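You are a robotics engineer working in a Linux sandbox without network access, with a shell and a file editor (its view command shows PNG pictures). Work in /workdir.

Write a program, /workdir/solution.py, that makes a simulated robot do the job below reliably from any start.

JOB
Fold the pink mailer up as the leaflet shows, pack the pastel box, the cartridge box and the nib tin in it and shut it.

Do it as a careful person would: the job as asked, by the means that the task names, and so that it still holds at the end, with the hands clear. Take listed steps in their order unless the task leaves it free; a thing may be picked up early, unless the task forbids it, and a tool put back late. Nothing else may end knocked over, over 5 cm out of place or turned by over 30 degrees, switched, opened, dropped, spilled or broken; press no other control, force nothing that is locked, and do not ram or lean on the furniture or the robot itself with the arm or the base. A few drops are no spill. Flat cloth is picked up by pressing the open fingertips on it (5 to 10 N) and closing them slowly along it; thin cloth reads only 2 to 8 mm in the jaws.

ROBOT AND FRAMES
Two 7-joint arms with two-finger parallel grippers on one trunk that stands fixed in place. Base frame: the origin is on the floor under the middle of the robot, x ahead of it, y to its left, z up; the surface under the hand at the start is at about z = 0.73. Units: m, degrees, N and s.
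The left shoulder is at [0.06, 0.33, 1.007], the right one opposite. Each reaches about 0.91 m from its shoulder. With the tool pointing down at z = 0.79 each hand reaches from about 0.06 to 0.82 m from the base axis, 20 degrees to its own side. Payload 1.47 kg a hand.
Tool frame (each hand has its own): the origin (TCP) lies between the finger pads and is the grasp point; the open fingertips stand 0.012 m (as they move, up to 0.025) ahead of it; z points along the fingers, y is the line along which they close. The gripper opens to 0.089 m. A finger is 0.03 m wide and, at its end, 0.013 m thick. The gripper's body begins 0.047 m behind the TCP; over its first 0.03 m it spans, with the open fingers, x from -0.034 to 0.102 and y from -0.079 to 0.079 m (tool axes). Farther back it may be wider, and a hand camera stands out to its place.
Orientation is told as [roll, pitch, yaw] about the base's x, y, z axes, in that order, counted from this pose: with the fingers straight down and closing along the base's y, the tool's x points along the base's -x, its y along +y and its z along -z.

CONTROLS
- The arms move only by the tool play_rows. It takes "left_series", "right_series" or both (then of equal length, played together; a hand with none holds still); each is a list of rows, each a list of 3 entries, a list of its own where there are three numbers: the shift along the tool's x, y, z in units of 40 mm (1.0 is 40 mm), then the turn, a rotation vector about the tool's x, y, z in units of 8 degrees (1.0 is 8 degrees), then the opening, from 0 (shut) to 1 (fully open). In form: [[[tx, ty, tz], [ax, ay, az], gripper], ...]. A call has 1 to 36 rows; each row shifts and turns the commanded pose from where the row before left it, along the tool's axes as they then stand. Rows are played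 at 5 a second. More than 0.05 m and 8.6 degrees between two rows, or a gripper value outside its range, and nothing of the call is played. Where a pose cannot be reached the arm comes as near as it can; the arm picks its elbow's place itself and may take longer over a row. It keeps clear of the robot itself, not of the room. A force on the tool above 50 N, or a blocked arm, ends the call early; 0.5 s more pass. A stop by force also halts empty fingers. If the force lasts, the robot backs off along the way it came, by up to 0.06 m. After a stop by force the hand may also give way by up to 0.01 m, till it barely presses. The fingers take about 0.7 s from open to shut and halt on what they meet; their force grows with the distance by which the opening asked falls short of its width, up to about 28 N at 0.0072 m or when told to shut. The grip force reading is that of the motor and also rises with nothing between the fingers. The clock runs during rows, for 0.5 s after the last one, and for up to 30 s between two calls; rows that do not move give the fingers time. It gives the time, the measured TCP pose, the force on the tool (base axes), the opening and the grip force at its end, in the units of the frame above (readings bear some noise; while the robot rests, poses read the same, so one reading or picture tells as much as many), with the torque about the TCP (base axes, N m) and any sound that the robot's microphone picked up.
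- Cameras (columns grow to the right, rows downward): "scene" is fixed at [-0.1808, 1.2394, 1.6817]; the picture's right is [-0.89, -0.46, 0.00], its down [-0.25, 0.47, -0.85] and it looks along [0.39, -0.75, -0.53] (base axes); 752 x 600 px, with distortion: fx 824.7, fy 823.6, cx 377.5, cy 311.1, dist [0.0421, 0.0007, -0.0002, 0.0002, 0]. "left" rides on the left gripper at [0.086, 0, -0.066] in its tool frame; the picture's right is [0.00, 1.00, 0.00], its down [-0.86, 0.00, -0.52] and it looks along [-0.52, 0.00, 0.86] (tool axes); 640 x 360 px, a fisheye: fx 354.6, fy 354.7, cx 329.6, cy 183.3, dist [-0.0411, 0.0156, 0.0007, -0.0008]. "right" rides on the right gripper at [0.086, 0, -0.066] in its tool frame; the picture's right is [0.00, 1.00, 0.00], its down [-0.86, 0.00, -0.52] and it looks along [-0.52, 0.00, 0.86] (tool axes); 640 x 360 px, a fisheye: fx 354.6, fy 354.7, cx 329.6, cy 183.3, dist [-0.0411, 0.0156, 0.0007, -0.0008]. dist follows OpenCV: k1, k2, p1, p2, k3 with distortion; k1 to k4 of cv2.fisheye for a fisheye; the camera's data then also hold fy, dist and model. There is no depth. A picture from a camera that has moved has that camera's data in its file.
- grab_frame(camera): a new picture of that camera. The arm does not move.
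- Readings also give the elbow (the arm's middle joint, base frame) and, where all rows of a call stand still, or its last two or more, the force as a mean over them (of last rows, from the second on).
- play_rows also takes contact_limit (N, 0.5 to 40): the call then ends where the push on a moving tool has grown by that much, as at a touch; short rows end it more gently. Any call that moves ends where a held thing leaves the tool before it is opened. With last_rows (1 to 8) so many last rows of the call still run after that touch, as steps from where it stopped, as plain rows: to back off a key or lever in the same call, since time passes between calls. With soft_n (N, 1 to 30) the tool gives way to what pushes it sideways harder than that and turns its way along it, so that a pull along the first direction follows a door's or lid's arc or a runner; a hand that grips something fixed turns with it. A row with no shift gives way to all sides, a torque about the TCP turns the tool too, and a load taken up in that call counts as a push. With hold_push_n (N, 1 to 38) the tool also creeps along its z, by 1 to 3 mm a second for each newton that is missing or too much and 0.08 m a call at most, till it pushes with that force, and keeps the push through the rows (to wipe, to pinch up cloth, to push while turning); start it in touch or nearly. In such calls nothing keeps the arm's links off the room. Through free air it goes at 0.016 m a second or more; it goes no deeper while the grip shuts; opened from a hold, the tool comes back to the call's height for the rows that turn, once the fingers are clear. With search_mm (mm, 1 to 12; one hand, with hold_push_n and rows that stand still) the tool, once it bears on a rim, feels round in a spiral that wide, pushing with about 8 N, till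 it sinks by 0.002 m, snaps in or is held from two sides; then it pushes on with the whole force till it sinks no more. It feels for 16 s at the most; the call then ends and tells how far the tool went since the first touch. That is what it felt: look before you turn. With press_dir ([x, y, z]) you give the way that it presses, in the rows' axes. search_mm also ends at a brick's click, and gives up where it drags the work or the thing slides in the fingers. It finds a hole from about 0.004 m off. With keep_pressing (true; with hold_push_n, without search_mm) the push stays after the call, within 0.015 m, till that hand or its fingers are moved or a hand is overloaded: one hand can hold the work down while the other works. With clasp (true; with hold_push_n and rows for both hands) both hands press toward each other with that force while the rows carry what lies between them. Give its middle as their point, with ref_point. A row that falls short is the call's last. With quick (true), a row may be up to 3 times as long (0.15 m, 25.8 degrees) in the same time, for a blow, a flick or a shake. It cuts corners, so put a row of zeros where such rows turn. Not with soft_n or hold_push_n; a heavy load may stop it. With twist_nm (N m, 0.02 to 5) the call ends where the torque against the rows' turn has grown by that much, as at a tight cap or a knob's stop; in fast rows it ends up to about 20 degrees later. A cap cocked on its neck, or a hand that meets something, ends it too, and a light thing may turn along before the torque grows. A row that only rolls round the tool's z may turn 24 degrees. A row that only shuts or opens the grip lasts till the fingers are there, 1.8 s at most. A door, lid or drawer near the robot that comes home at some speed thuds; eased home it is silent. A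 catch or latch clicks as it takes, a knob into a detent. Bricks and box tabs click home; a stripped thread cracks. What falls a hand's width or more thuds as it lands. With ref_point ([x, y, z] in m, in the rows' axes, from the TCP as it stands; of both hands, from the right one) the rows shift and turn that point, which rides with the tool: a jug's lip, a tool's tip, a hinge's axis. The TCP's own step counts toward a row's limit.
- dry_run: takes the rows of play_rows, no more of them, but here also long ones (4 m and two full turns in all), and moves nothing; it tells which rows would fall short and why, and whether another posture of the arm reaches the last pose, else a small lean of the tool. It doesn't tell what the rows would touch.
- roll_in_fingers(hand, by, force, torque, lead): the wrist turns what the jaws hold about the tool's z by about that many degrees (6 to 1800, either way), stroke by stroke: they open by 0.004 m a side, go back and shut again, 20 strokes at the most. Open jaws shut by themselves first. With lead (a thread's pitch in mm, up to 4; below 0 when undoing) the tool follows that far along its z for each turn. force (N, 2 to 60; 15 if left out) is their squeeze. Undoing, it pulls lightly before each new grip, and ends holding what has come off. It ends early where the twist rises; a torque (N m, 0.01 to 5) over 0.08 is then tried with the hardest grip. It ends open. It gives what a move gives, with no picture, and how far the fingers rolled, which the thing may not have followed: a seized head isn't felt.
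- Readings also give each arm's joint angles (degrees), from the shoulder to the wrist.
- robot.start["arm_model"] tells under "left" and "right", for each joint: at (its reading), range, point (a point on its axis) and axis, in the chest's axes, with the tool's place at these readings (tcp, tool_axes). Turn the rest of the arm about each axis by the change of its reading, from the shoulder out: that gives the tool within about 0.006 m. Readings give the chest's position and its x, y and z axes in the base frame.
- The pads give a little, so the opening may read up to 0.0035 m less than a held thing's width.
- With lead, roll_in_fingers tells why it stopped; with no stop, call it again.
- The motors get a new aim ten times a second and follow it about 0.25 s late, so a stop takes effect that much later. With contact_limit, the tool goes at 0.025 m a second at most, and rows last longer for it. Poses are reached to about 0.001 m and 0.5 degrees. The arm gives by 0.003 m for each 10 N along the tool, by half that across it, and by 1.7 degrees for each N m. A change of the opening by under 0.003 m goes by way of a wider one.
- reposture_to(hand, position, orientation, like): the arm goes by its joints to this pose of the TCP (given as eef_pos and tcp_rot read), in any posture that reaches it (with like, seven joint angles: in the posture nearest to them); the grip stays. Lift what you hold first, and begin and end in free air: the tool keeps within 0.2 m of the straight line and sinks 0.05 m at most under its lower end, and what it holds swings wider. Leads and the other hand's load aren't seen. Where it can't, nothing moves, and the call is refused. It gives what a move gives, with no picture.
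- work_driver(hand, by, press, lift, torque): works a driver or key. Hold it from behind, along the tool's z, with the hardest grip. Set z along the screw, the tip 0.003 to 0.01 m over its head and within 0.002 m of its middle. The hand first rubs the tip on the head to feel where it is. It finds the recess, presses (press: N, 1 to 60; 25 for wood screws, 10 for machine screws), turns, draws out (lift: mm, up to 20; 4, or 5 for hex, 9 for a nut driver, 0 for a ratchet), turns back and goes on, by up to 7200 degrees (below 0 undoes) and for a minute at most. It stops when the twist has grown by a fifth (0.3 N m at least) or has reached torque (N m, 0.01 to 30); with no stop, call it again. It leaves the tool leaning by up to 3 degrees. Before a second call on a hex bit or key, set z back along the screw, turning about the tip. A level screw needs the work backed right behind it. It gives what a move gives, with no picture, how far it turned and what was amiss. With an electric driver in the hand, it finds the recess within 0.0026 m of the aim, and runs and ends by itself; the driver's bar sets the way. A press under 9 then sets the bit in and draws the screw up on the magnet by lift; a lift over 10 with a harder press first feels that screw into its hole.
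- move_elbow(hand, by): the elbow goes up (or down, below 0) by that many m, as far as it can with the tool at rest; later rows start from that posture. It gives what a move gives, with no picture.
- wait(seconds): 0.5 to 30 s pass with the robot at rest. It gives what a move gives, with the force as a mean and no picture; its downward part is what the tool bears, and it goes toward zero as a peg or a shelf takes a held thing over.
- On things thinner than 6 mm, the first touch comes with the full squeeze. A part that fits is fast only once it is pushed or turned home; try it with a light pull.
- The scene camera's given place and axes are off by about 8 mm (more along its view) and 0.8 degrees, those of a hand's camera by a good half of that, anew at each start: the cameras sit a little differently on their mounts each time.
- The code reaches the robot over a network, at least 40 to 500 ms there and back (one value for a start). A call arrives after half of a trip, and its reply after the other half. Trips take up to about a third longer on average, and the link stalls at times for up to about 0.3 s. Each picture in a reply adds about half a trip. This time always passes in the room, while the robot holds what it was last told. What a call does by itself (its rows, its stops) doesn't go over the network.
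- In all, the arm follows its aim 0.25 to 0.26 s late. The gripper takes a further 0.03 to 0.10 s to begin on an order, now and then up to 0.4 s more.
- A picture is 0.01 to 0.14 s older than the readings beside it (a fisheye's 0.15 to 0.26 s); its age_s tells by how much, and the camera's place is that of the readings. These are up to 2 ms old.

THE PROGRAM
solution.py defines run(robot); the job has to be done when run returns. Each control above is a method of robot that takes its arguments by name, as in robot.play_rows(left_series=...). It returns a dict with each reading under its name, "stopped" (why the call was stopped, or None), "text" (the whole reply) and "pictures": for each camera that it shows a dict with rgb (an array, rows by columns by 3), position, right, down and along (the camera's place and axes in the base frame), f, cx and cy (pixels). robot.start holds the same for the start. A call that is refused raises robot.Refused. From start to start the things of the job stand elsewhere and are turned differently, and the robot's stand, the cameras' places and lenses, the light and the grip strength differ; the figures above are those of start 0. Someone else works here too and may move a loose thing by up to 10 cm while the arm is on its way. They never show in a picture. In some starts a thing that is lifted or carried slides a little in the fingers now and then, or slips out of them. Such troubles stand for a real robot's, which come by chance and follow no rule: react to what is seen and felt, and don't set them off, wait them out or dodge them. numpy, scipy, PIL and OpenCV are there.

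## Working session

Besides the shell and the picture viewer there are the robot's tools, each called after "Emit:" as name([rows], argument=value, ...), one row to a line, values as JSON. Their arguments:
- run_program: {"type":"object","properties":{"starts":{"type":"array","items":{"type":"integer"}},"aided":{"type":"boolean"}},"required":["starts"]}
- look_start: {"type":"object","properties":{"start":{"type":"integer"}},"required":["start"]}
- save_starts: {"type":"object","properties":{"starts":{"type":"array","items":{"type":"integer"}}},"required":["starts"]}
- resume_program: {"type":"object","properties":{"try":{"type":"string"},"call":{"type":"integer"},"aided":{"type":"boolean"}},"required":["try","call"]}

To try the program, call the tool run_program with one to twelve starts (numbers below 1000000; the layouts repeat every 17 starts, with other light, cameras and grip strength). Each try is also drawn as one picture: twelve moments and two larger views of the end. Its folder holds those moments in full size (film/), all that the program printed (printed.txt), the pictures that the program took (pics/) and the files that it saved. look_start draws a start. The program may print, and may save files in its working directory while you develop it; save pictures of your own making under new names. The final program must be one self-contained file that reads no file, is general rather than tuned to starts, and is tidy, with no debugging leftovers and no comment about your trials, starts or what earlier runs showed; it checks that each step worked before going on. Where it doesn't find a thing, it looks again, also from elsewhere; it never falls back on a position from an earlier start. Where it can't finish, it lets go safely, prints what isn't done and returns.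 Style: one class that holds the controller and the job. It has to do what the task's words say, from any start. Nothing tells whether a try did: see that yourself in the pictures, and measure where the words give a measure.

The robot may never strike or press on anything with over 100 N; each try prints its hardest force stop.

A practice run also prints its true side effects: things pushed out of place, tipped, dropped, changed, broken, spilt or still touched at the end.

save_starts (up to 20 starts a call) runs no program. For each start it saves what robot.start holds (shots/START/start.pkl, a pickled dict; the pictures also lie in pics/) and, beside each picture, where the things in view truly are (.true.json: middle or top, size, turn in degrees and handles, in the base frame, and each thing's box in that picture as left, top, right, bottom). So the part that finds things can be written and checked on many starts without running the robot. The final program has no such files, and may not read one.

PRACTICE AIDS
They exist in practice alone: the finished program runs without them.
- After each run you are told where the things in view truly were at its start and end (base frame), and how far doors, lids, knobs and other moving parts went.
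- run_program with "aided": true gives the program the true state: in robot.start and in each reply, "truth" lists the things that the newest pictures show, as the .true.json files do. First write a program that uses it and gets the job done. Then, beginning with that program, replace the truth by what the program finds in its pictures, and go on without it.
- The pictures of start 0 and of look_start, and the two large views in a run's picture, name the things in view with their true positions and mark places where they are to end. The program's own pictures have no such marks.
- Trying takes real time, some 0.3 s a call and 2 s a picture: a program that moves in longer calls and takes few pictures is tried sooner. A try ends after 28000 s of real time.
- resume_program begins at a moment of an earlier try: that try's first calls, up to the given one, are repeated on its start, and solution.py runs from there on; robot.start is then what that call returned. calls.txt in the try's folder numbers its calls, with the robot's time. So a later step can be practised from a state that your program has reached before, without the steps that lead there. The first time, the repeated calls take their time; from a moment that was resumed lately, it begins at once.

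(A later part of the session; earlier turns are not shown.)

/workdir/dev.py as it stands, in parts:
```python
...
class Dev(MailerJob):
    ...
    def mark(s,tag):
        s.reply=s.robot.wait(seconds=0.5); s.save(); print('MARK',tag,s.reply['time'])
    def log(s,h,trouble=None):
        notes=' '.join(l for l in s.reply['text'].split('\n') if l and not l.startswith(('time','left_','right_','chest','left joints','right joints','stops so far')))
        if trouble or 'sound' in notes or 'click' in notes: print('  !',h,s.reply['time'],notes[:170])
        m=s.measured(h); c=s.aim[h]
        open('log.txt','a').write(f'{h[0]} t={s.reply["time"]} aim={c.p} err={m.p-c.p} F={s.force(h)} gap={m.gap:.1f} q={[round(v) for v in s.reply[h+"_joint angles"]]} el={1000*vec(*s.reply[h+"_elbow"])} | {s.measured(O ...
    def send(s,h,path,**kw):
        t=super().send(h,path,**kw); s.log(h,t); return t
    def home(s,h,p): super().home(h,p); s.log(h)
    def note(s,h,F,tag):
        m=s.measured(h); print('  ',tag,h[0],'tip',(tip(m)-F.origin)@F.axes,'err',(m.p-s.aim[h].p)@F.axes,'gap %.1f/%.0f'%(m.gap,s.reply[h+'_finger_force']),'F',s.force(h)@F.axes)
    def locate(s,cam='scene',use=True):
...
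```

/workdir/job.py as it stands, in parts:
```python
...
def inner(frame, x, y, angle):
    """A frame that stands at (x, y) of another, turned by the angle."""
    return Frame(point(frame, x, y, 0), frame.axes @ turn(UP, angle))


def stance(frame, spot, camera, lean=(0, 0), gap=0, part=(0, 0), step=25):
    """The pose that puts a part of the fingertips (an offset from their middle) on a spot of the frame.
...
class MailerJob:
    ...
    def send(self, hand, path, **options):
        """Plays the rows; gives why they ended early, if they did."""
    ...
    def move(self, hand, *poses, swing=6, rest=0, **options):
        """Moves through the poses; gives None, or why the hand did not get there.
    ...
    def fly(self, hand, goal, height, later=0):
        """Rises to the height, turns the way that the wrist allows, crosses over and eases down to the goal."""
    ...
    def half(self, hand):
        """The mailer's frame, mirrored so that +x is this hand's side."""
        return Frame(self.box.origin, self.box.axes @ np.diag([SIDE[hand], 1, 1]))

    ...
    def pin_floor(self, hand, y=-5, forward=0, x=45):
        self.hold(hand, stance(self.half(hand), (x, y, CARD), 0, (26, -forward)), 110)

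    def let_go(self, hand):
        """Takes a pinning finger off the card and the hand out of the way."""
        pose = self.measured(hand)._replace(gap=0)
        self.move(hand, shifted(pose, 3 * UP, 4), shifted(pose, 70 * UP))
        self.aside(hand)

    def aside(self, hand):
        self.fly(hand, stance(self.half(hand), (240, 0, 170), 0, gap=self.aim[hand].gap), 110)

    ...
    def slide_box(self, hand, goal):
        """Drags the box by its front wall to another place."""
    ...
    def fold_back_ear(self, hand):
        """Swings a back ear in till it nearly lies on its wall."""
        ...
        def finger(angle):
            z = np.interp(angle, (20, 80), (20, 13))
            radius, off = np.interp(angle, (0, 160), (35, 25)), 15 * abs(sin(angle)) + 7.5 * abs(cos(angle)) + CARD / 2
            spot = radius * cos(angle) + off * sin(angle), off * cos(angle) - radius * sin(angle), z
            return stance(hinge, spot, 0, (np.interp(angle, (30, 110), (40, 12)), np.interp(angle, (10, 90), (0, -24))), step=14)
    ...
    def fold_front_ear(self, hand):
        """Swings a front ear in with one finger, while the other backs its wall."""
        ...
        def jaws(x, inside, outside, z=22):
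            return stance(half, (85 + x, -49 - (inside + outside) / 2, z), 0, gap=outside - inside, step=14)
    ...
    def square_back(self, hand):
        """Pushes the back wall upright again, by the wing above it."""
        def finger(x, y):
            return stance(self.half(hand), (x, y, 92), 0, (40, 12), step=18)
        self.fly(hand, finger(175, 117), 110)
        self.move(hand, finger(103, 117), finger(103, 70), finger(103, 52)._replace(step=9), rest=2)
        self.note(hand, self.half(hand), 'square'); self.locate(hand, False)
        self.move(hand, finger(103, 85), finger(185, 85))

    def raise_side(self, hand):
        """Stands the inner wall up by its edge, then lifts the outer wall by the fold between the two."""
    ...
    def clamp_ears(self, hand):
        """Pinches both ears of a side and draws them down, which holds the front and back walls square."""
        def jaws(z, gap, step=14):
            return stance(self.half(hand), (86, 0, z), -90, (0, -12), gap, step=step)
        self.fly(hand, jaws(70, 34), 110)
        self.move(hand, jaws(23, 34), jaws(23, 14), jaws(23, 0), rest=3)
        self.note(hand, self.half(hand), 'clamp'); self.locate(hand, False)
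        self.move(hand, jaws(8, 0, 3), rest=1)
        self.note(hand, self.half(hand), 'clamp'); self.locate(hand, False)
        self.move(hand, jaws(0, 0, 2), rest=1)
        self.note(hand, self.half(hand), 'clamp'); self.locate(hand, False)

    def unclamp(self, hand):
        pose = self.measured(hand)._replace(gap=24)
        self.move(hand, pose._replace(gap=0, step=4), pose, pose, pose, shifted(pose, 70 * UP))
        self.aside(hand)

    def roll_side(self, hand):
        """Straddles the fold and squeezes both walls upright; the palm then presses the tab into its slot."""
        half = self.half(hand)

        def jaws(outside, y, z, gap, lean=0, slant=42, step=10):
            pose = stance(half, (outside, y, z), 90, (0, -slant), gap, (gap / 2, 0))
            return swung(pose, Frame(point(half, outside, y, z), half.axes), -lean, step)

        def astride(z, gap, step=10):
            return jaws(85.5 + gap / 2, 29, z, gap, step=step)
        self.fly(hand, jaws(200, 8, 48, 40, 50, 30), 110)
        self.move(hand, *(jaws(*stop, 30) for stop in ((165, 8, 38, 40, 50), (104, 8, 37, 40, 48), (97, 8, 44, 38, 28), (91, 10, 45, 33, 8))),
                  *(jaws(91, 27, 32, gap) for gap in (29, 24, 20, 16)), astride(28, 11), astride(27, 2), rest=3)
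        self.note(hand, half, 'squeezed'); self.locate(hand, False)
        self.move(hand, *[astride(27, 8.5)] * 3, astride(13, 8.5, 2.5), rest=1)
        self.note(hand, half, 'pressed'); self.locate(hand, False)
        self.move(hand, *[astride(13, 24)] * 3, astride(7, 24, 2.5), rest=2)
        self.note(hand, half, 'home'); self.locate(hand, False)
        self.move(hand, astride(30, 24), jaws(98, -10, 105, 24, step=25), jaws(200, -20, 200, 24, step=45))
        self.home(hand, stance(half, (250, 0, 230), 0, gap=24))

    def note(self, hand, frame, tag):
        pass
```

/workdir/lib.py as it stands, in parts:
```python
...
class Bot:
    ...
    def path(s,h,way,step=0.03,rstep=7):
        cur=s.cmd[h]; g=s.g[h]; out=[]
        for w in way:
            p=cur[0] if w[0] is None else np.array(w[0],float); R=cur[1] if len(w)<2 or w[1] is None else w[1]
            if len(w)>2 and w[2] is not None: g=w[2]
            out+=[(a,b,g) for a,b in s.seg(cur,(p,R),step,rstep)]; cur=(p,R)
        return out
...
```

Emit:
resume_program(try="070_start0", call=130, aided=true)

```text
start 0: the program ran to its end; ended at 474 s after 77 calls; force stops 5, the hardest at 59 N; side effects: none; picture: runs/072_start0/film.png
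truly, at the start (base frame, m): pink mailer middle [0.336, -0.126, 0.731], turned -103.0 degrees; pastel box middle [0.499, 0.161, 0.739], turned -111.0 degrees; pink mailer inside top [0.34, -0.126, 0.733], turned -103.0 degrees; cartridge box middle [0.599, 0.105, 0.738], turned -114.0 degrees; nib tin middle [0.302, 0.188, 0.738], turned -58.0 degrees; pink mailer tuck flap middle [0.553, -0.175, 0.731], turned to -0.0 degrees (shut 90.0, open 0.0); pink mailer lid middle [0.484, -0.159, 0.731], turned to -0.0 degrees (shut 90.0, open 0.0); pink mailer right lid wing middle [0.463, -0.254, 0.731], turned to 0.0 degrees (shut 90.0, open 0.0); pink mailer left lid wing middle [0.506, -0.065, 0.731], turned to 0.0 degrees (shut 90.0, open 0.0); pink mailer back wall middle [0.411, -0.143, 0.731], turned to -0.0 degrees (shut 90.0, open 0.0); mailer leaflet middle [0.752, -0.064, 0.863], turned -92.0 degrees; pink mailer right back ear middle [0.386, -0.246, 0.731], turned to 0.0 degrees (shut 90.0, open 0.0); pink mailer left back ear middle [0.433, -0.039, 0.731], turned to 0.0 degrees (shut 90.0, open 0.0); teal art marker cap middle [0.42, 0.289, 0.74], turned 82.0 degrees; yellow art marker cap middle [0.328, 0.286, 0.74], turned 102.0 degrees; pink mailer right outer wall middle [0.31, -0.239, 0.731], turned to -0.0 degrees (shut 90.0, open 0.0)
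truly, at the end (base frame, m): pink mailer middle [0.437, -0.015, 0.731], turned -100.0 degrees; pastel box middle [0.521, 0.301, 0.739], turned -90.0 degrees; pink mailer inside top [0.441, -0.016, 0.733], turned -100.0 degrees; cartridge box middle [0.59, 0.299, 0.738], turned -90.0 degrees; nib tin middle [0.56, 0.201, 0.738], turned -90.0 degrees; pink mailer left wall top middle [0.457, 0.097, 0.783], turned to 49.6 degrees (shut 90.0, open 0.0); pink mailer left lid wing middle [0.492, 0.055, 0.824], turned to 86.3 degrees (shut 90.0, open 0.0); pink mailer left inner wall middle [0.452, 0.07, 0.789], turned to 63.8 degrees (shut 90.0, open 0.0); teal art marker cap middle [0.42, 0.289, 0.74], turned 82.0 degrees; pink mailer left outer wall middle [0.455, 0.085, 0.756], turned to 60.9 degrees (shut 90.0, open 0.0); pink mailer left front ear middle [0.412, 0.082, 0.764], turned to 73.9 degrees (shut 90.0, open 0.0); pink mailer left back ear middle [0.492, 0.066, 0.764], turned to 79.4 degrees (shut 90.0, open 0.0); orange art marker cap middle [0.436, 0.341, 0.74], turned 89.0 degrees; pink mailer right lid wing middle [0.48, -0.121, 0.829], turned to 0.3 degrees (shut 90.0, open 0.0); pink mailer right inner wall middle [0.417, -0.125, 0.8], turned to 68.6 degrees (shut 90.0, open 0.0); yellow art marker cap middle [0.328, 0.286, 0.74], turned 102.0 degrees
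truly, parts that move: pink mailer tuck flap turns from 90 (shut) to 0 (open) degrees: -0 at the start, -9.1 to 1.2 on the way, 1.2 at the end; pink mailer lid turns from 90 (shut) to 0 (open) degrees: -0 at the start, -1.4 to 74.8 on the way, 35.4 at the end; pink mailer right lid wing turns from 90 (shut) to 0 (open) degrees: 0 at the start, -1.6 to 10.6 on the way, 0.3 at the end; pink mailer left lid wing turns from 90 (shut) to 0 (open) degrees: 0 at the start, -1.2 to 172 on the way, 86.3 at the end; pink mailer back wall turns from 90 (shut) to 0 (open) degrees: -0 at the start, -0 to 91.1 on the way, 66.6 at the end; pink mailer right back ear turns from 90 (shut) to 0 (open) degrees: 0 at the start, 0 to 92.1 on the way, 85.4 at the end; pink mailer left back ear turns from 90 (shut) to 0 (open) degrees: 0 at the start, -9 to 153.6 on the way, 79.4 at the end; pink mailer right outer wall turns from 90 (shut) to 0 (open) degrees: -0 at the start, -0 to 89.7 on the way, 49 at the end
  ! left 402.6 stopped in row 15 (left hand): the held thing left the tool; the commanded pose is now the measured one
   at [440.  -24.4] -95.1 tilt 0 t=410 bw=56 fw=56 lbe=86 lfe=86 liw=81 llw=108 low=85 lwt=59 l=74 rbe=85 rfe=90 tf=-5
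   preload r tip [ -1.   -0.3 -23.2] err [ 3.1 -0.1  0.4] gap 0.0/21 F [7.9 2.5 2.5]
   stood r tip [75.8 -0.1  1.6] err [ 1.8 -0.2 -0.2] gap 0.0/22 F [ 2.6 -0.1  1.1]
   at [439.7 -22. ] -94.9 tilt 0 t=428 fw=55 lfe=86 liw=86 llw=107 low=85 lwt=54 rbe=85 rfe=90 riw=74 row=4 rwt=12 (bw~89)
   bitten r tip [75.3  0.5  1.7] err [ 4.2  0.5 -0.1] gap 0.0/22 F [8.9 0.1 1.2]
   up r tip [25.8  1.5 45.3] err [3.9 1.3 0.4] gap 0.0/23 F [12.   2.3  0.8]
   at [441.2   1.6] -91.7 tilt 3 t=434 bw=57 fw=51 lfe=85 liw=73 low=84 lwt=48 rbe=85 rfe=90 riw=31 rlw=11 row=56
  ! right 446.1 stopped in row 22 (right hand): the force on the tool passed its limit at 56 N (the readings are from after the stop); the commanded pose is now the measured one
   squeezed r tip [52.1  7.3 62.1] err [0. 0. 0.] gap 34.4/0 F [-0.8 -2.4  0.4]
   at [441.7   1. ] -91.0 tilt 0 t=446 fw=52 lfe=78 liw=62 low=73 lwt=48 rbe=89 rfe=92 riw=99 row=90 rwt=10 (bw~82)
  ! right 448.3 stopped in row 5 (right hand): the force on the tool passed its limit at 57 N (the readings are from after the stop); the commanded pose is now the measured one
   pressed r tip [58.4 14.9 61.2] err [0. 0. 0.] gap 21.8/28 F [-1.7 -1.2  3. ]
   at [444.7  -0.6] -90.3 tilt 0 t=448 fw=52 lfe=76 liw=62 low=71 lwt=48 rbe=88 rfe=88 riw=124 row=87 rwt=-4 (bw~82)
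  ! right 450.8 stopped in row 6 (right hand): the force on the tool passed its limit at 58 N (the readings are from after the stop); the commanded pose is now the measured one
   home r tip [55.7 21.2 47.2] err [0. 0. 0.] gap 34.3/5 F [-3.1 -0.3  1.1]
   at [445.  -6.] -91.2 tilt 0 t=451 fw=53 lfe=75 liw=63 low=68 lwt=48 rbe=89 rfe=88 riw=120 row=89 rwt=12 (bw~83)
  ! right 453.1 stopped in row 5 (right hand): the held thing left the tool; the commanded pose is now the measured one
  ! right 455.6 stopped in row 3 (right hand): the held thing left the tool; the commanded pose is now the measured one
  ! right 458.2 stopped in row 3 (right hand): the held thing left the tool; the commanded pose is now the measured one
   at [437.2 -14.8] -100.1 tilt 0 t=471 lbe=79 lfe=74 liw=64 llw=86 low=61 lwt=50 riw=69 (bw~83)
   at [437.2 -14.8] -100.1 tilt 0 t=471 lbe=79 lfe=74 liw=64 llw=86 low=61 lwt=50 riw=69 rwt=10 (bw~95)
MARK sides done 473.7
```

```bash
cd /workdir; head -32 runs/072_start0/printed.txt | cut -c1-200; sed -n '8,24p' runs/072_start0/log.txt | cut -c1-260; grep wait runs/072_start0/calls.txt | tr '\n' ' '
```

```text
restored 0.8
   at [389.9 -25. ] -91.1 tilt 0 t=310 bw=82 fw=82 lbe=80 lfe=90 llw=25 rbe=85 rfe=91
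   preload l tip [  0.5  -0.  -23.4] err [ 4.5 -0.3  1.4] gap 0.2/21 F [ 8.2 -0.7  3.7]
   stood l tip [77.8 -0.3  0.8] err [ 3.7 -0.3  0.1] gap 0.2/22 F [8.  0.8 1.8]
   at [390.2 -25. ] -91.0 tilt 0 t=326 bw=82 fw=82 lbe=80 lfe=90 liw=75 low=4 lwt=11 rbe=85 rfe=91
   bitten l tip [77.8 -0.3  0.8] err [ 3.7 -0.3  0.1] gap 0.2/22 F [8.  0.8 1.8]
   up l tip [22.3 -0.1 45.7] err [ 0.2 -0.1  0.8] gap 0.2/22 F [-0.1  0.8  0.2]
   at [390.2 -25.2] -91.0 tilt 0 t=330 bw=76 fw=82 lbe=88 lfe=90 liw=36 llw=25 low=84 rbe=85 rfe=91
   at [389.8 -25. ] -90.9 tilt 0 t=338 lbe=80 lfe=90 liw=36 llw=25 low=41 (bw~77)
MARK raised 340.3
   clamp r tip [85.4  1.  24.6] err [-0.6  1.   1.8] gap 3.3/25 F [-0.3 -0.  -0.1]
   at [389.9 -25. ] -91.1 tilt 0 t=349 bw=76 fw=82 liw=36 rbe=90 rfe=89
   clamp r tip [83.   3.9 16.6] err [-2.9  3.5  8.8] gap 3.3/26 F [ 0.2 -2.9 16.3]
   at [392.1 -23. ] -90.9 tilt 0 t=351 bw=84 fw=90 liw=36 llw=25 rbe=90 rfe=90
   clamp r tip [82.6  3.6 13.2] err [-3.3  3.2 13.4] gap 3.3/25 F [ 3.2 -6.2 27.9]
   at [392.1 -23. ] -90.9 tilt 0 t=354 bw=88 fw=93 liw=36 llw=25 rbe=90 rfe=90
  ! left 363.3 stopped in row 20 (left hand): the held thing left the tool; the commanded pose is now the measured one
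   squeezed l tip [84.1 28.4 35.4] err [-1.4 -0.7  8.6] gap 29.8/14 F [ 0.6 -3.9 24.1]
   at [392.  -25.2] -90.7 tilt 0 t=368 fw=92 lbe=89 lfe=90 liw=24 llw=97 low=89 lwt=72 rbe=92 rfe=92 (bw~90)
  ! left 376.0 stopped in row 10 (left hand): the force on the tool passed its limit at 53 N (the readings are from after the stop); the commanded pose is now the measured one
   pressed l tip [86.4 29.7 35.5] err [0. 0. 0.] gap 29.8/14 F [ 4.7 -1.2  8.9]
   at [393.2 -24.2] -91.0 tilt 0 t=376 fw=92 lbe=89 lfe=90 liw=20 llw=97 low=88 lwt=77 rbe=91 rfe=91 (bw~90)
  ! left 378.2 stopped in row 4 (left hand): the force on the tool passed its limit at 59 N (the readings are from after the stop); the commanded pose is now the measured one
   home l tip [87.  30.5 35.3] err [0. 0. 0.] gap 29.8/14 F [ 2.3 -0.7  9.6]
   at [394. -24.] -91.2 tilt 0 t=378 fw=92 lbe=89 lfe=90 liw=20 llw=97 low=88 lwt=77 rbe=90 rfe=90 (bw~90)
  ! left 380.4 stopped in row 4 (left hand): the held thing left the tool; the commanded pose is now the measured one
   at [398.  -26.4] -91.9 tilt 0 t=397 llw=94 rbe=86 rfe=90 (bw~90)
MARK left done 398.5
  ! left 402.6 stopped in row 15 (left hand): the held thing left the tool; the commanded pose is now the measured one
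   at [440.  -24.4] -95.1 tilt 0 t=410 bw=56 fw=56 lbe=86 lfe=86 liw=81 llw=108 low=85 lwt=59 l=74 rbe=85 rfe=90 tf=-5
   preload r tip [ -1.   -0.3 -23.2] err [ 3.1 -0.1  0.4] gap 0.0/21 F [7.9 2.5 2.5]
   stood r tip [75.8 -0.1  1.6] err [ 1.8 -0.2 -0.2] gap 0.0/22 F [ 2.6 -0.1  1.1]
r t=335.4 aim=[383.4 -67.3 830.7] err=[ 0.2  0.4 -0.4] F=[ 0.6  0.3 -0.5] gap=0.0 q=[10, -2, 25, 148, 52, 27, 78] el=[  99.  -303.3 1300.5] | [379.7 206.2 867.6] [-0.3  1.2 -0.9] 
r t=338.3 aim=[ 385.2 -265.   924.4] err=[ 0.7 -1.9  1.5] F=[-0.1 -0.6  0.4] gap=0.0 q=[0, -25, 11, 147, 5, 57, 98] el=[ -14.4 -320.3 1296.8] | [379.7 206.5 867.6] [-0.1  0.2  0.2] 
r t=345.3 aim=[ 383.4 -110.9  824. ] err=[0.8 0.3 0.1] F=[ 0.7  0.5 -0.5] gap=33.9 q=[39, -5, -4, 152, -18, 24, -128] el=[  82.5 -318.2 1302.6] | [379.7 206.7 867.5] [ 1.  -0.4  0.5] 
r t=348.8 aim=[ 383.4 -110.9  776.9] err=[1.  0.6 1.8] F=[-0.   0.3 -0.1] gap=3.3 q=[38, 4, -4, 152, -26, 15, -121] el=[ 123.4 -289.3 1296.7] | [379.7 206.6 867.6] [ 0.2 -0.2  0.2] 
r t=351.3 aim=[ 383.4 -110.9  761.9] err=[3.6 2.8 8.8] F=[-2.9 -0.2 16.3] gap=3.3 q=[38, 6, -5, 152, -30, 13, -118] el=[ 127.9 -280.7 1291.1] | [379.5 206.6 867.7] [ 0.6 -0.5  0.5] 
r t=353.8 aim=[ 383.4 -110.9  753.9] err=[ 3.3  3.2 13.4] F=[-6.2 -3.1 27.9] gap=3.3 q=[38, 7, -6, 152, -31, 12, -116] el=[ 131.9 -282.8 1288.5] | [379.3 206.6 867.7] [ 0.1  0.3 -0.2] 
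l t=358.3 aim=[388.9 177.1 807.2] err=[-0.3  1.6  0.7] F=[ 0.1  0.  -0.4] gap=39.9 q=[34, -5, -25, 165, 122, 42, -94] el=[  89.9  336.7 1301.3] | [ 386.2 -107.7  765.1] [-6.3 -2.7 23.8] 
l t=363.3 aim=[389.8  58.7 802.4] err=[0. 0. 0.] F=[0.3 2.2 3.8] gap=32.2 q=[99, 21, -52, 132, 175, -9, -121] el=[  78.2  190.4 1268.2] | [ 385.9 -110.3  764.7] [-2.3 -4.9  3.4] stopped in row 20 (left hand): the held thing left the tool; the commanded pose is
r t=364.7 aim=[ 383.4 -110.9  753.9] err=[ 2.5  1.3 10.9] F=[ -7.8 -10.7  31.6] gap=3.5 q=[38, 8, -5, 152, -31, 12, -117] el=[ 134.8 -278.8 1294.4] | [389.7  59.2 802.8] [0.4 3.5 3.9] 
l t=368.0 aim=[403.7  60.3 775.3] err=[-0.7 -1.4  8.6] F=[-3.9  0.7 24.1] gap=29.8 q=[116, 44, -58, 129, 162, -8, -90] el=[   1.4  106.4 1194.9] | [ 386.6 -108.5  764. ] [-5.5 -8.6 26.7] 
l t=376.0 aim=[404.5  61.1 784.2] err=[0. 0. 0.] F=[-1.1  4.7  8.9] gap=29.8 q=[115, 44, -57, 130, 155, -8, -83] el=[   4.3  107.8 1201.9] | [ 387.3 -108.4  763.9] [-2.4 -2.   2.1] stopped in row 10 (left hand): the force on the tool passed its limit at 53 N (
l t=378.2 aim=[405.4  61.7 784. ] err=[0. 0. 0.] F=[-0.7  2.3  9.6] gap=29.8 q=[115, 43, -56, 130, 154, -8, -82] el=[   6.9  107.7 1200.9] | [ 387.8 -108.2  763.9] [-0.3 -1.5  0.4] stopped in row 4 (left hand): the force on the tool passed its limit at 59 N (t
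l t=380.4 aim=[392.8  60.4 793.4] err=[0. 0. 0.] F=[-0.2  0.6 -0.3] gap=31.6 q=[120, 43, -58, 132, 152, -9, -79] el=[  -9.8  118.8 1203.8] | [ 385.9 -107.2  764.4] [-1.2  0.7 -0.2] stopped in row 4 (left hand): the held thing left the tool; the commanded pose 
r t=382.0 aim=[ 387.8 -108.2  763.9] err=[ 1.  -2.1  0. ] F=[-0.1 -1.2  0.8] gap=2.9 q=[38, 8, -5, 152, -31, 12, -116] el=[ 136.4 -278.8 1289.4] | [394.   61.2 793.4] [ 0.6  1.4 -0.7] 
l t=384.4 aim=[355.9 163.5 948.6] err=[2.5 4.7 0.6] F=[-0.1  0.5  0.3] gap=33.7 q=[176, 31, -131, 145, 166, -26, -123] el=[ -58.9  281.1 1274.3] | [ 388.7 -109.9  763.9] [0.8 0.3 0.3] 
l t=389.9 aim=[393.7 225.  985.1] err=[0.  0.4 0.8] F=[0.6 0.1 0.2] gap=33.7 q=[18, -24, 0, 137, 0, 67, 107] el=[ -11.   351.6 1297.2] | [ 388.8 -110.   763.9] [ 0.5 -0.4  1. ] 
r t=392.4 aim=[ 388.8 -110.   833.9] err=[ 0.6 -0.4 -1. ] F=[-0.7 -0.4  0. ] gap=23.6 q=[37, -6, -2, 152, -18, 25, -128] el=[  79.7 -316.8 1303.6] | [393.7 225.2 985.7] [-0.3  0.1 -0.5] 
33 90.3 s wait 58 147.6 s wait 87 214.7 s wait 107 260.3 s wait 130 310.3 s wait 144 340.3 s wait 168 398.5 s wait 207 473.7 s wait 
```

View /workdir/runs/072_start0/film.png

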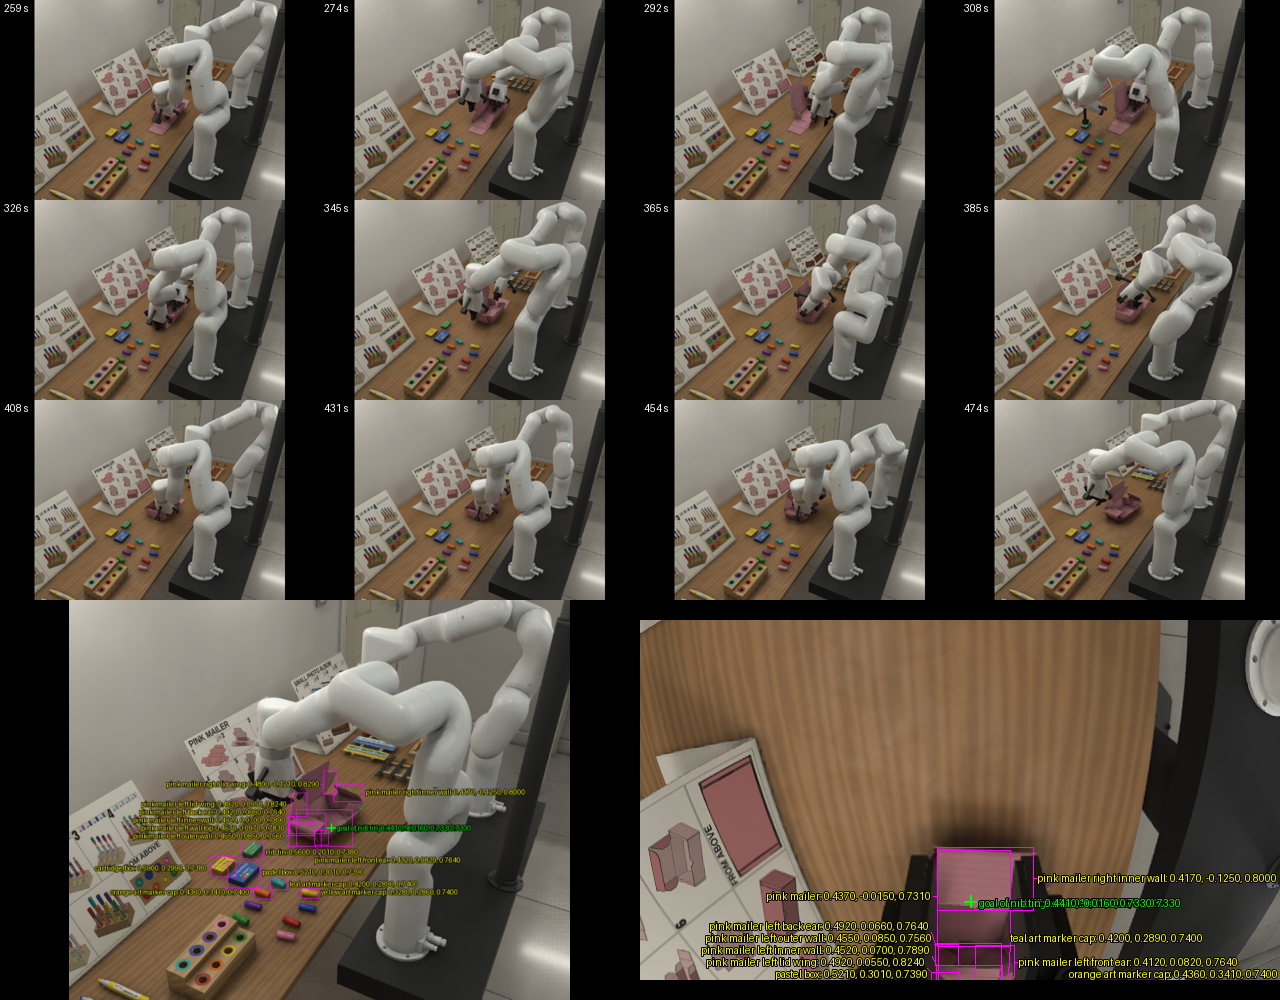

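```bash
cd /workdir; python - <<'E'
s=open('job.py').read()
s=s.replace('''        def jaws(outside, y, z, gap, lean=0, slant=42, step=10):
            pose = stance(half, (outside, y, z), 90, (0, -slant), gap, (gap / 2, 0))''','''        def jaws(outside, y, z, gap, lean=0, step=10):
            pose = stance(half, (outside, y, z), 90, (0, -43), gap, (gap / 2, 0))''')
s=s.replace("jaws(85.5 + gap / 2, 29, z, gap, step=step)","jaws(85.5 + gap / 2, 28, z, gap, step=step)")
s=s.replace('''        self.fly(hand, jaws(200, 8, 48, 40, 50, 30), 110)
        self.move(hand, *(jaws(*stop, 30) for stop in ((165, 8, 38, 40, 50), (104, 8, 37, 40, 48), (97, 8, 44, 38, 28), (91, 10, 45, 33, 8))),
                  *(jaws(91, 27, 32, gap) for gap in (29, 24, 20, 16)), astride(28, 11), astride(27, 2), rest=3)''','''        self.fly(hand, jaws(200, 8, 48, 40, 50), 110)
        self.move(hand, *(jaws(*stop) for stop in ((165, 8, 38, 40, 50), (104, 8, 37, 40, 48), (97, 8, 44, 38, 28), (91, 10, 45, 33, 8))),
                  *(jaws(91, 28, 29, gap) for gap in (29, 24, 20, 16)), astride(29, 11), astride(29, 2), rest=3)''')
s=s.replace("*[astride(27, 8.5)] * 3","*[astride(29, 8.5)] * 3")
s=s.replace('''        self.move(hand, jaws(8, 0, 3), rest=1)
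        self.note(hand, self.half(hand), 'clamp'); self.locate(hand, False)
        self.move(hand, jaws(0, 0, 2), rest=1)''','''        self.move(hand, jaws(1, 0, 3), rest=1)''').replace('''jaws(23, 0), rest=3)
        self.note(hand, self.half(hand), 'clamp'); self.locate(hand, False)''','''jaws(23, 0), rest=3)
        self.note(hand, self.half(hand), 'clamp')''')
open('job.py','w').write(s)
s=open('dev.py').read()
s=s.replace("t=super().send(h,path,**kw); s.log(h,t); return t","t=super().send(h,path,**kw); s.log(h,t)\n        if t and 'passed its limit' in t: s.locate(h); s.locate(); raise SystemExit\n        return t")
open('dev.py','w').write(s)
E
cat > solution.py <<'E'
import sys; sys.path.insert(0,'/workdir')
from dev import *
def run(robot):
    s=Dev(robot); s.aside('right'); s.let_go('left'); s.locate('right')
    s.pin_floor('right',x=32); h='left'; s.locate(h)
    s.fold_back_ear(h); s.locate(h); s.fold_front_ear(h); s.square_back(h); s.locate(h); s.mark('ears')
    s.raise_side(h); s.let_go('right'); s.locate('right'); s.mark('raised')
    s.clamp_ears('right'); s.roll_side(h); s.unclamp('right'); s.locate('right'); s.mark('left done')
    if s.truth.get('left wall top',{'now':90})['now']<75: return
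    s.pin_floor('left',x=28); h='right'; s.locate(h)
    s.raise_side(h); s.roll_side(h); s.let_go('left'); s.locate('left'); s.locate('right'); s.mark('sides done')
E
```

```text
(no output)
```

Emit:
resume_program(try="057_start0", call=107, aided=true)

```text
start 0: the program ran to its end; ended at 459 s after 86 calls; force stops 0; side effects: none; picture: runs/073_start0/film.png
truly, at the start (base frame, m): pink mailer middle [0.336, -0.126, 0.731], turned -103.0 degrees; pastel box middle [0.499, 0.161, 0.739], turned -111.0 degrees; pink mailer inside top [0.34, -0.126, 0.733], turned -103.0 degrees; cartridge box middle [0.599, 0.105, 0.738], turned -114.0 degrees; nib tin middle [0.302, 0.188, 0.738], turned -58.0 degrees; pink mailer tuck flap middle [0.553, -0.175, 0.731], turned to -0.0 degrees (shut 90.0, open 0.0); pink mailer lid middle [0.484, -0.159, 0.731], turned to -0.0 degrees (shut 90.0, open 0.0); pink mailer right lid wing middle [0.463, -0.254, 0.731], turned to 0.0 degrees (shut 90.0, open 0.0); pink mailer left lid wing middle [0.506, -0.065, 0.731], turned to 0.0 degrees (shut 90.0, open 0.0); pink mailer back wall middle [0.411, -0.143, 0.731], turned to -0.0 degrees (shut 90.0, open 0.0); mailer leaflet middle [0.752, -0.064, 0.863], turned -92.0 degrees; pink mailer right back ear middle [0.386, -0.246, 0.731], turned to 0.0 degrees (shut 90.0, open 0.0); pink mailer left back ear middle [0.433, -0.039, 0.731], turned to 0.0 degrees (shut 90.0, open 0.0); teal art marker cap middle [0.42, 0.289, 0.74], turned 82.0 degrees; yellow art marker cap middle [0.328, 0.286, 0.74], turned 102.0 degrees; pink mailer right outer wall middle [0.31, -0.239, 0.731], turned to -0.0 degrees (shut 90.0, open 0.0)
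truly, at the end (base frame, m): pink mailer middle [0.398, -0.044, 0.731], turned -102.0 degrees; pastel box middle [0.521, 0.301, 0.739], turned -90.0 degrees; pink mailer inside top [0.402, -0.044, 0.733], turned -102.0 degrees; cartridge box middle [0.59, 0.299, 0.738], turned -90.0 degrees; nib tin middle [0.56, 0.201, 0.738], turned -90.0 degrees; pink mailer left inner wall middle [0.422, 0.068, 0.787], turned to 27.9 degrees (shut 90.0, open 0.0); pink mailer left wall top middle [0.426, 0.087, 0.765], turned to 73.3 degrees (shut 90.0, open 0.0); teal art marker cap middle [0.42, 0.289, 0.74], turned 82.0 degrees; pink mailer left outer wall middle [0.421, 0.066, 0.746], turned to 32.8 degrees (shut 90.0, open 0.0); pink mailer left front ear middle [0.361, 0.05, 0.764], turned to 92.4 degrees (shut 90.0, open 0.0); pink mailer left back ear middle [0.475, 0.028, 0.763], turned to 86.1 degrees (shut 90.0, open 0.0); pink mailer right inner wall middle [0.379, -0.131, 0.815], turned to 35.8 degrees (shut 90.0, open 0.0); orange art marker cap middle [0.436, 0.341, 0.74], turned 89.0 degrees; yellow art marker cap middle [0.328, 0.286, 0.74], turned 102.0 degrees; pink mailer left lid wing middle [0.553, 0.023, 0.784], turned to 0.8 degrees (shut 90.0, open 0.0); pink mailer right wall top middle [0.377, -0.143, 0.788], turned to 7.1 degrees (shut 90.0, open 0.0)
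truly, parts that move: pink mailer tuck flap turns from 90 (shut) to 0 (open) degrees: -0 at the start, -0 to 0.1 on the way, 0.1 at the end; pink mailer lid turns from 90 (shut) to 0 (open) degrees: -0 at the start, -0.6 to 0.2 on the way, -0.5 at the end; pink mailer right lid wing turns from 90 (shut) to 0 (open) degrees: 0 at the start, -6.9 to 1.2 on the way, -1.2 at the end; pink mailer left lid wing turns from 90 (shut) to 0 (open) degrees: 0 at the start, -1.2 to 14.5 on the way, 0.8 at the end; pink mailer back wall turns from 90 (shut) to 0 (open) degrees: -0 at the start, -0 to 93 on the way, 30.6 at the end; pink mailer right back ear turns from 90 (shut) to 0 (open) degrees: 0 at the start, 0 to 157.7 on the way, 89.3 at the end; pink mailer left back ear turns from 90 (shut) to 0 (open) degrees: 0 at the start, -9 to 163 on the way, 86.1 at the end; pink mailer right outer wall turns from 90 (shut) to 0 (open) degrees: -0 at the start, -0 to 137 on the way, 76 at the end
 7.3  54.6] err [0. 0. 0.] gap 41.3/0 F [29.4 -2.6 10.2]
   at [388.7 -30.9] -87.1 tilt 0 t=363 fw=93 lbe=88 lfe=91 liw=37 low=54 rbe=91 rfe=91 (bw~93)
   pressed l tip [97.4 38.9 20.1] err [10.8 10.9  7.2] gap 25.5/21 F [29.3 13.8 37.4]
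   at [397.  -59.6] -96.4 tilt 0 t=370 bw=84 fw=93 lbe=94 lfe=95 liw=28 low=12 lwt=123 rbe=124 rfe=130
   home l tip [95.1 38.9 17.5] err [ 8.8 11.4 10.6] gap 29.0/11 F [27.5  9.4 35.3]
   at [396.6 -60.4] -96.2 tilt 0 t=373 bw=78 fw=92 lbe=93 lfe=95 liw=29 low=9 lwt=128 rbe=120 rfe=132
  ! left 375.5 stopped in row 7 (left hand): the held thing left the tool; the commanded pose is now the measured one
   at [397.1 -45. ] -101.7 tilt 0 t=391 rbe=82 rfe=91 (bw~69)
MARK left done 393.2
   at [397.  -44.8] -101.8 tilt 0 t=402 bw=69 fw=82 lbe=86 lfe=92 liw=28 low=33 lwt=73 rbe=82 rfe=91
   preload r tip [ -0.1   0.1 -23.3] err [0.9 0.3 0.6] gap 0.1/22 F [8.1 0.1 3.5]
   stood r tip [77.3  0.4  0.8] err [ 3.1  0.4 -0.8] gap 0.1/22 F [9.6 0.8 2.4]
   at [398.  -44.2] -101.9 tilt 0 t=421 bw=69 fw=82 lbe=86 lfe=92 liw=28 low=33 rbe=82 rfe=91 riw=69 row=3 rwt=19
   bitten r tip [77.3  0.4  0.8] err [ 3.1  0.4 -0.8] gap 0.1/22 F [9.6 0.8 2.4]
   up r tip [19.3  0.1 44.4] err [-2.9  0.1 -0.5] gap 0.1/22 F [1.8 0.2 0.2]
   at [398. -44.] -101.9 tilt 0 t=426 bw=69 fw=82 lbe=86 lfe=92 liw=28 low=33 rbe=88 rfe=91 riw=35 row=86 rwt=7
  ! right 432.7 right hand out of reach, approached as far as the arm can: row 9 (row 9: the arm would meet the robot's body; short by 0.005 m and 12.0 degrees)
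  ! right 433.7 right hand out of reach, approached as far as the arm can: row 1 (row 1: the arm would meet the robot's body; short by 0.007 m and 1.0 degrees)
   squeezed r tip [181.9   9.6 106.4] err [0. 0. 0.] gap 40.1/0 F [ 0.1 -0.8  0. ]
   at [398. -44.] -101.9 tilt 0 t=434 bw=69 fw=82 lbe=86 lfe=92 liw=28 low=33 lwt=73 rfe=91 riw=35 rwt=7
   pressed r tip [84.2 28.7 21.6] err [-1.3  0.4  8.6] gap 12.6/6 F [ 7.2 -1.9 27. ]
   at [398.  -43.8] -101.8 tilt 0 t=440 bw=41 fw=42 lbe=86 lfe=92 liw=28 low=33 rbe=156 rfe=157 riw=63 row=124 rwt=16
   home r tip [81.8 30.1 13.9] err [-3.5  2.   6.7] gap 27.0/0 F [ 2.6  2.7 23.1]
   at [398.  -43.8] -101.8 tilt 0 t=445 bw=13 fw=14 lbe=86 lfe=92 liw=28 low=33 rbe=142 rfe=142 riw=38 row=137 rwt=12
   at [397.9 -43.6] -101.9 tilt 0 t=456 lbe=86 lfe=92 liw=28 low=33 lwt=73 riw=36 rwt=7 (bw~31)
   at [397.9 -43.6] -101.9 tilt 0 t=456 lbe=86 lfe=92 liw=28 low=33 lwt=73 riw=36 rwt=7 (bw~31)
MARK sides done 458.7
```

```bash
cd /workdir; head -26 runs/073_start0/printed.txt | cut -c1-200; grep -n -E 't=3(4[5-9]|[56])' runs/073_start0/log.txt | cut -c1-330; grep wait runs/073_start0/calls.txt | tr '\n' ' '; grep -n 'meet the robot' runs/073_start0/log.txt | cut -c1-200
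```

```text
restored 1.0
   at [387. -24.] -89.8 tilt 0 t=267 lbe=-9 lfe=-8 rbe=86 (bw~81)
   at [388.  -23.8] -89.6 tilt 0 t=277 bw=81 fw=82 lbe=-9 lfe=-8 rbe=86 rfe=91
   ear l tip [-20.9 -16.7  12.5] err [ 1.3 -0.1 -0.5] gap 0.2/21 F [ 0.2 -0.9  0.1]
   at [388.1 -23.7] -89.4 tilt 0 t=289 bw=73 fw=82 lbe=86 lfe=-8 rbe=85 rfe=91
   ear l tip [ 62.5 -44.9  22.7] err [ 1.5 -0.4  0.7] gap 11.1/1 F [ 1.1 -0.8 -0.2]
   at [388.  -23.6] -89.3 tilt 0 t=298 bw=73 fw=90 lbe=86 lfe=168 rbe=85 rfe=91
   square l tip [104.6  53.9  93.1] err [1.6 1.6 1.2] gap 0.1/22 F [-0.8  4.1  0.6]
   at [387.8 -23.4] -89.1 tilt 0 t=307 bw=90 fw=82 lbe=86 lfe=92 llw=14 rbe=85 rfe=91 rlw=-7
   at [388.  -23.4] -89.2 tilt 0 t=310 bw=82 fw=82 lbe=86 lfe=92 rbe=85 rfe=91
MARK ears 312.1
   preload l tip [  0.2   0.9 -23. ] err [4.2 0.6 1.4] gap 0.1/22 F [10.1 -0.4  4.5]
   stood l tip [77.8 -0.6  1.3] err [ 3.7 -0.6  0.2] gap 0.1/22 F [ 8.4 -0.3  1.9]
   at [387.8 -23.8] -89.0 tilt 0 t=329 bw=82 fw=82 lbe=86 lfe=92 liw=75 low=4 lwt=12 rbe=85 rfe=91
   bitten l tip [77.8 -0.6  1.3] err [ 3.7 -0.6  0.2] gap 0.1/22 F [ 8.4 -0.3  1.9]
   up l tip [22.4 -1.4 44.9] err [ 0.3 -1.4  0. ] gap 0.1/22 F [ 1.1  1.1 -0.3]
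   at [387.8 -24. ] -89.0 tilt 0 t=333 bw=82 fw=82 lbe=88 lfe=92 liw=39 low=84 lwt=2 rbe=85 rfe=91
   at [387.8 -24. ] -88.9 tilt 0 t=341 lbe=86 lfe=92 liw=39 low=41 (bw~81)
MARK raised 343.3
   clamp r tip [86.4  1.2 23.6] err [0.4 1.2 0.8] gap 3.2/26 F [-0.8 -0.1  1.5]
   clamp r tip [84.8  1.8 12.4] err [-1.1  1.6 11.6] gap 3.2/26 F [ 5.2 -7.2 26.5]
   at [388.1 -24. ] -88.9 tilt 0 t=355 bw=93 fw=93 liw=39 rbe=90 rfe=90
  ! left 363.1 left hand out of reach, approached as far as the arm can: row 10 (row 10: joint 5 at its end (1 is at the shoulder); short by 0.01 m and 1.0 degrees)
   squeezed l tip [122.3   7.3  54.6] err [0. 0. 0.] gap 41.3/0 F [29.4 -2.6 10.2]
   at [388.7 -30.9] -87.1 tilt 0 t=363 fw=93 lbe=88 lfe=91 liw=37 low=54 rbe=91 rfe=91 (bw~93)
   pressed l tip [97.4 38.9 20.1] err [10.8 10.9  7.2] gap 25.5/21 F [29.3 13.8 37.4]
27:r t=348.2 aim=[ 384.4 -110.1  824. ] err=[ 1.1 -0.7  1.1] F=[ 0.7 -0.2  0.3] gap=34.4 q=[37, -5, -1, 152, -17, 24, -131] el=[  83.  -313.9 1304.4] | [369.6 207.5 864.4] [-0.4 -0.7 -0.3] 
28:r t=352.0 aim=[ 384.4 -110.1  776.9] err=[ 1.2 -0.4  0.8] F=[-0.1  0.8  1.5] gap=3.2 q=[35, 4, -2, 152, -26, 14, -123] el=[ 125.2 -287.7 1296.5] | [369.6 207.4 864.4] [-0.1  0.3 -0.1] 
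29:r t=354.7 aim=[ 384.4 -110.1  754.9] err=[ 1.6  1.2 11.6] F=[-7.1 -5.3 26.5] gap=3.2 q=[36, 7, -3, 152, -30, 12, -119] el=[ 130.8 -281.6 1292.8] | [369.2 207.4 864.6] [-0.4  0.1  0.6] 
30:l t=360.2 aim=[375.6 175.4 805.1] err=[-0.9  0.6  0.5] F=[0.5 0.2 1.1] gap=40.1 q=[8, -6, 8, 173, 154, 50, -112] el=[  75.8  321.  1303.3] | [ 386.1 -108.9  766. ] [-7.9 -4.3 25.1] 
31:l t=363.1 aim=[376.4 111.6 795.9] err=[0. 0. 0.] F=[-3.2 29.3 10.2] gap=41.3 q=[35, 1, -3, 167, 172, 50, -117] el=[ 108.8  298.5 1299.2] | [ 389.4 -114.9  765.8] [  0.4 -15.9  25.5] left hand out of reach, approached as far as the arm can: row 10 (row 10: joint 5 at its end (1 is at the shoulder); short by 0.01 m and 1.0 degr
32:l t=369.9 aim=[397.2  61.7 761.2] err=[10.7 11.   7.2] F=[13.2 29.6 37.4] gap=25.5 q=[115, 49, -53, 130, 144, -9, -65] el=[  -4.5   92.1 1176.7] | [ 383.6 -116.9  759.8] [ -3.6 -14.8  14.8] 
33 90.3 s wait 58 147.6 s wait 87 214.7 s wait 107 260.3 s wait 130 312.1 s wait 144 343.3 s wait 163 393.2 s wait 193 458.7 s wait 53:r t=432.7 aim=[ 352.1 -234.3  853.3] err=[0. 0. 0.] F=[ 1.1 -0.6  0.5] gap=40.1 q=[50, -57, -85, 177, -141, 17, 130] el=[ -55.2 -550.5 1174.8] | [400.6  -5.6 760.8] [-1.9  0.1 24.6] right hand out 
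54:r t=433.7 aim=[ 352.7 -233.3  851.8] err=[0. 0. 0.] F=[-0.8  0.1  0. ] gap=40.1 q=[51, -58, -87, 177, -143, 18, 131] el=[ -53.8 -556.4 1168.7] | [400.6  -5.6 760.8] [-2.1  0.3 23.8] right hand out 
```

```bash
cd /workdir; python - <<'E'
s=open('job.py').read()
s=s.replace('''        def jaws(outside, y, z, gap, lean=0, step=10):
            pose = stance(half, (outside, y, z), 90, (0, -43), gap, (gap / 2, 0))''','''        def jaws(outside, y, z, gap, lean=0, step=10):
            pose = stance(half, (outside, y, z), 90, (0, -np.interp(lean, (0, 30), (42, 36))), gap, (gap / 2, 0))''')
s=s.replace("jaws(200, 8, 48, 40, 50)","jaws(200, 4, 48, 40, 50)").replace("((165, 8, 38, 40, 50), (104, 8, 37, 40, 48), (97, 8, 44, 38, 28), (91, 10, 45, 33, 8))","((165, 4, 38, 40, 50), (104, 4, 37, 40, 48), (97, 4, 44, 38, 28), (91, 10, 45, 33, 8))")
s=s.replace("finger(103, 52)._replace(step=9)","finger(103, 55)._replace(step=9)")
s=s.replace("jaws(1, 0, 3), rest=1)","jaws(4, 0, 3), rest=1)")
open('job.py','w').write(s)
s=open('dev.py').read()
s=s.replace("if t and 'passed its limit' in t:","if t and 'left the tool' not in t and not kw.get('contact_limit'):")
open('dev.py','w').write(s)
E
cat > solution.py <<'E'
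import sys; sys.path.insert(0,'/workdir')
from dev import *
def run(robot):
    s=Dev(robot); h='right'; s.locate(h)
    s.slide_box(h,inner(s.table,480,-25,-90)); s.aside(h); s.locate(h)
    s.pin_floor('left'); s.locate(h)
    s.fold_back_ear(h); s.fold_front_ear(h); s.aside(h); s.let_go('left'); s.locate(h); s.mark('right ears')
    s.pin_floor('right',x=32); h='left'; s.locate(h)
    s.fold_back_ear(h); s.locate(h); s.fold_front_ear(h); s.square_back(h); s.locate(h)
    s.raise_side(h); s.let_go('right'); s.locate('right'); s.mark('raised')
    s.clamp_ears('right'); s.roll_side(h); s.unclamp('right'); s.locate('left'); s.mark('left done')
    if s.truth.get('left wall top',{'now':0})['now']<75: return
    s.pin_floor('left',x=28); h='right'; s.locate(h)
    s.raise_side(h); s.roll_side(h); s.let_go('left'); s.locate('left'); s.locate('right'); s.mark('sides done')
E
```

```text
(no output)
```

Emit:
resume_program(try="056_start0", call=87, aided=true)

```text
start 0: the program ran to its end; ended at 305 s after 37 calls; force stops 0; side effects: post box is still touched; post box left front ear is still touched; picture: runs/074_start0/film.png
truly, at the start (base frame, m): pink mailer middle [0.336, -0.126, 0.731], turned -103.0 degrees; pastel box middle [0.499, 0.161, 0.739], turned -111.0 degrees; pink mailer inside top [0.34, -0.126, 0.733], turned -103.0 degrees; cartridge box middle [0.599, 0.105, 0.738], turned -114.0 degrees; nib tin middle [0.302, 0.188, 0.738], turned -58.0 degrees; pink mailer tuck flap middle [0.553, -0.175, 0.731], turned to -0.0 degrees (shut 90.0, open 0.0); pink mailer lid middle [0.484, -0.159, 0.731], turned to -0.0 degrees (shut 90.0, open 0.0); pink mailer right lid wing middle [0.463, -0.254, 0.731], turned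 to 0.0 degrees (shut 90.0, open 0.0); pink mailer left lid wing middle [0.506, -0.065, 0.731], turned to 0.0 degrees (shut 90.0, open 0.0); pink mailer back wall middle [0.411, -0.143, 0.731], turned to -0.0 degrees (shut 90.0, open 0.0); mailer leaflet middle [0.752, -0.064, 0.863], turned -92.0 degrees; pink mailer right back ear middle [0.386, -0.246, 0.731], turned to 0.0 degrees (shut 90.0, open 0.0); pink mailer left back ear middle [0.433, -0.039, 0.731], turned to 0.0 degrees (shut 90.0, open 0.0); teal art marker cap middle [0.42, 0.289, 0.74], turned 82.0 degrees; yellow art marker cap middle [0.328, 0.286, 0.74], turned 102.0 degrees; pink mailer right outer wall middle [0.31, -0.239, 0.731], turned to -0.0 degrees (shut 90.0, open 0.0)
truly, at the end (base frame, m): pink mailer middle [0.48, -0.026, 0.731], turned -84.0 degrees; pastel box middle [0.521, 0.301, 0.739], turned -90.0 degrees; cartridge box middle [0.59, 0.299, 0.738], turned -90.0 degrees; nib tin middle [0.56, 0.201, 0.738], turned -90.0 degrees; pink mailer left front ear middle [0.437, 0.046, 0.761], turned to 113.3 degrees (shut 90.0, open 0.0); pink mailer right front ear middle [0.456, -0.113, 0.761], turned to 93.3 degrees (shut 90.0, open 0.0); pink mailer front wall middle [0.426, -0.032, 0.758], turned to 79.3 degrees (shut 90.0, open 0.0); pink mailer right back ear middle [0.533, -0.11, 0.764], turned to 79.0 degrees (shut 90.0, open 0.0); pink mailer left outer wall middle [0.468, 0.089, 0.731], turned to 0.0 degrees (shut 90.0, open 0.0); pink mailer back wall middle [0.543, -0.02, 0.756], turned to 60.4 degrees (shut 90.0, open 0.0); pink mailer right outer wall middle [0.493, -0.142, 0.732], turned to 0.3 degrees (shut 90.0, open 0.0); pink mailer left wall top middle [0.464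, 0.12, 0.732], turned to 0.1 degrees (shut 90.0, open 0.0); pink mailer left inner wall middle [0.461, 0.149, 0.732], turned to 0.3 degrees (shut 90.0, open 0.0); pink mailer right wall top middle [0.496, -0.172, 0.732], turned to 0.2 degrees (shut 90.0, open 0.0); pink mailer left back ear middle [0.533, 0.086, 0.753], turned to -7.7 degrees (shut 90.0, open 0.0); pink mailer lid middle [0.579, -0.016, 0.821], turned to 0.0 degrees (shut 90.0, open 0.0)
truly, parts that move: pink mailer tuck flap turns from 90 (shut) to 0 (open) degrees: -0 at the start, -0 to 0.1 on the way, 0.1 at the end; pink mailer lid turns from 90 (shut) to 0 (open) degrees: -0 at the start, -0.2 to 0.2 on the way, 0 at the end; pink mailer right lid wing turns from 90 (shut) to 0 (open) degrees: 0 at the start, 0 to 1.1 on the way, 1.1 at the end; pink mailer left lid wing turns from 90 (shut) to 0 (open) degrees: 0 at the start, 0 to 1.5 on the way, 1.4 at the end; pink mailer back wall turns from 90 (shut) to 0 (open) degrees: -0 at the start, -0 to 81.5 on the way, 60.4 at the end; pink mailer right back ear turns from 90 (shut) to 0 (open) degrees: 0 at the start, -36.8 to 153.3 on the way, 79 at the end; pink mailer left back ear turns from 90 (shut) to 0 (open) degrees: 0 at the start, -23.9 to 0.3 on the way, -7.7 at the end; pink mailer right outer wall turns from 90 (shut) to 0 (open) degrees: -0 at the start, -0 to 2.5 on the way, 0.3 at the end
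restored 0.8
   at [387.  -24.7] -90.0 tilt 0 t=214 lbe=-9 lfe=-8 (bw~81)
   grip r tip [ 30.  -48.5  22.5] err [0.  0.5 0.7] gap 2.9/25 F [-0.2  0.1  0.5]
   at [480.3 -26. ] -89.8 tilt 0 t=231 lfe=-8 rfe=-8 (bw~79)
   at [481. -26.] -90.0 tilt 0 t=240 bw=78 fw=82 lbe=-9 lfe=-8 rfe=-8
   ear r tip [-22.4 -15.8  12.8] err [-0.3  0.9 -0.2] gap 0.0/20 F [ 4.3 -1.4  2.2]
   ear r tip [ 60.4 -43.4  22.1] err [-0.7  1.   0.2] gap 11.5/1 F [ 1.2  0.9 -0.1]
   at [485.  -24.4] -87.2 tilt 0 t=262 bw=70 fw=85 lbe=-9 lfe=-8 rbe=79 rfe=172
   at [484. -24.] -87.0 tilt 0 t=273 lbe=-9 lfe=-8 rbe=79 rfe=93 (bw~71)
MARK right ears 274.8
   at [485. -23.] -87.3 tilt 0 t=284 bw=70 fw=80 lfe=-8 rbe=79 rfe=93
   ear l tip [-21.2 -16.9  14.4] err [ 1.  -0.3  1.3] gap 0.2/21 F [-0.   0.2  0.2]
   at [480.1 -26.5] -83.7 tilt 0 t=296 bw=60 fw=80 lbe=-8 rbe=79 rfe=93
  ! left 304.1 left hand out of reach, approached as far as the arm can: row 12 (row 12: the arm would meet the other arm; short by 0.008 m and 0.0 degrees)
   at [480.2 -26.4] -83.8 tilt 0 t=304 bw=60 fw=79 lbe=-8 lfe=113 rbe=79 rfe=93
   at [480.2 -26.4] -83.8 tilt 0 t=304 bw=60 fw=79 lbe=-8 lfe=113 rbe=79 rfe=93
```

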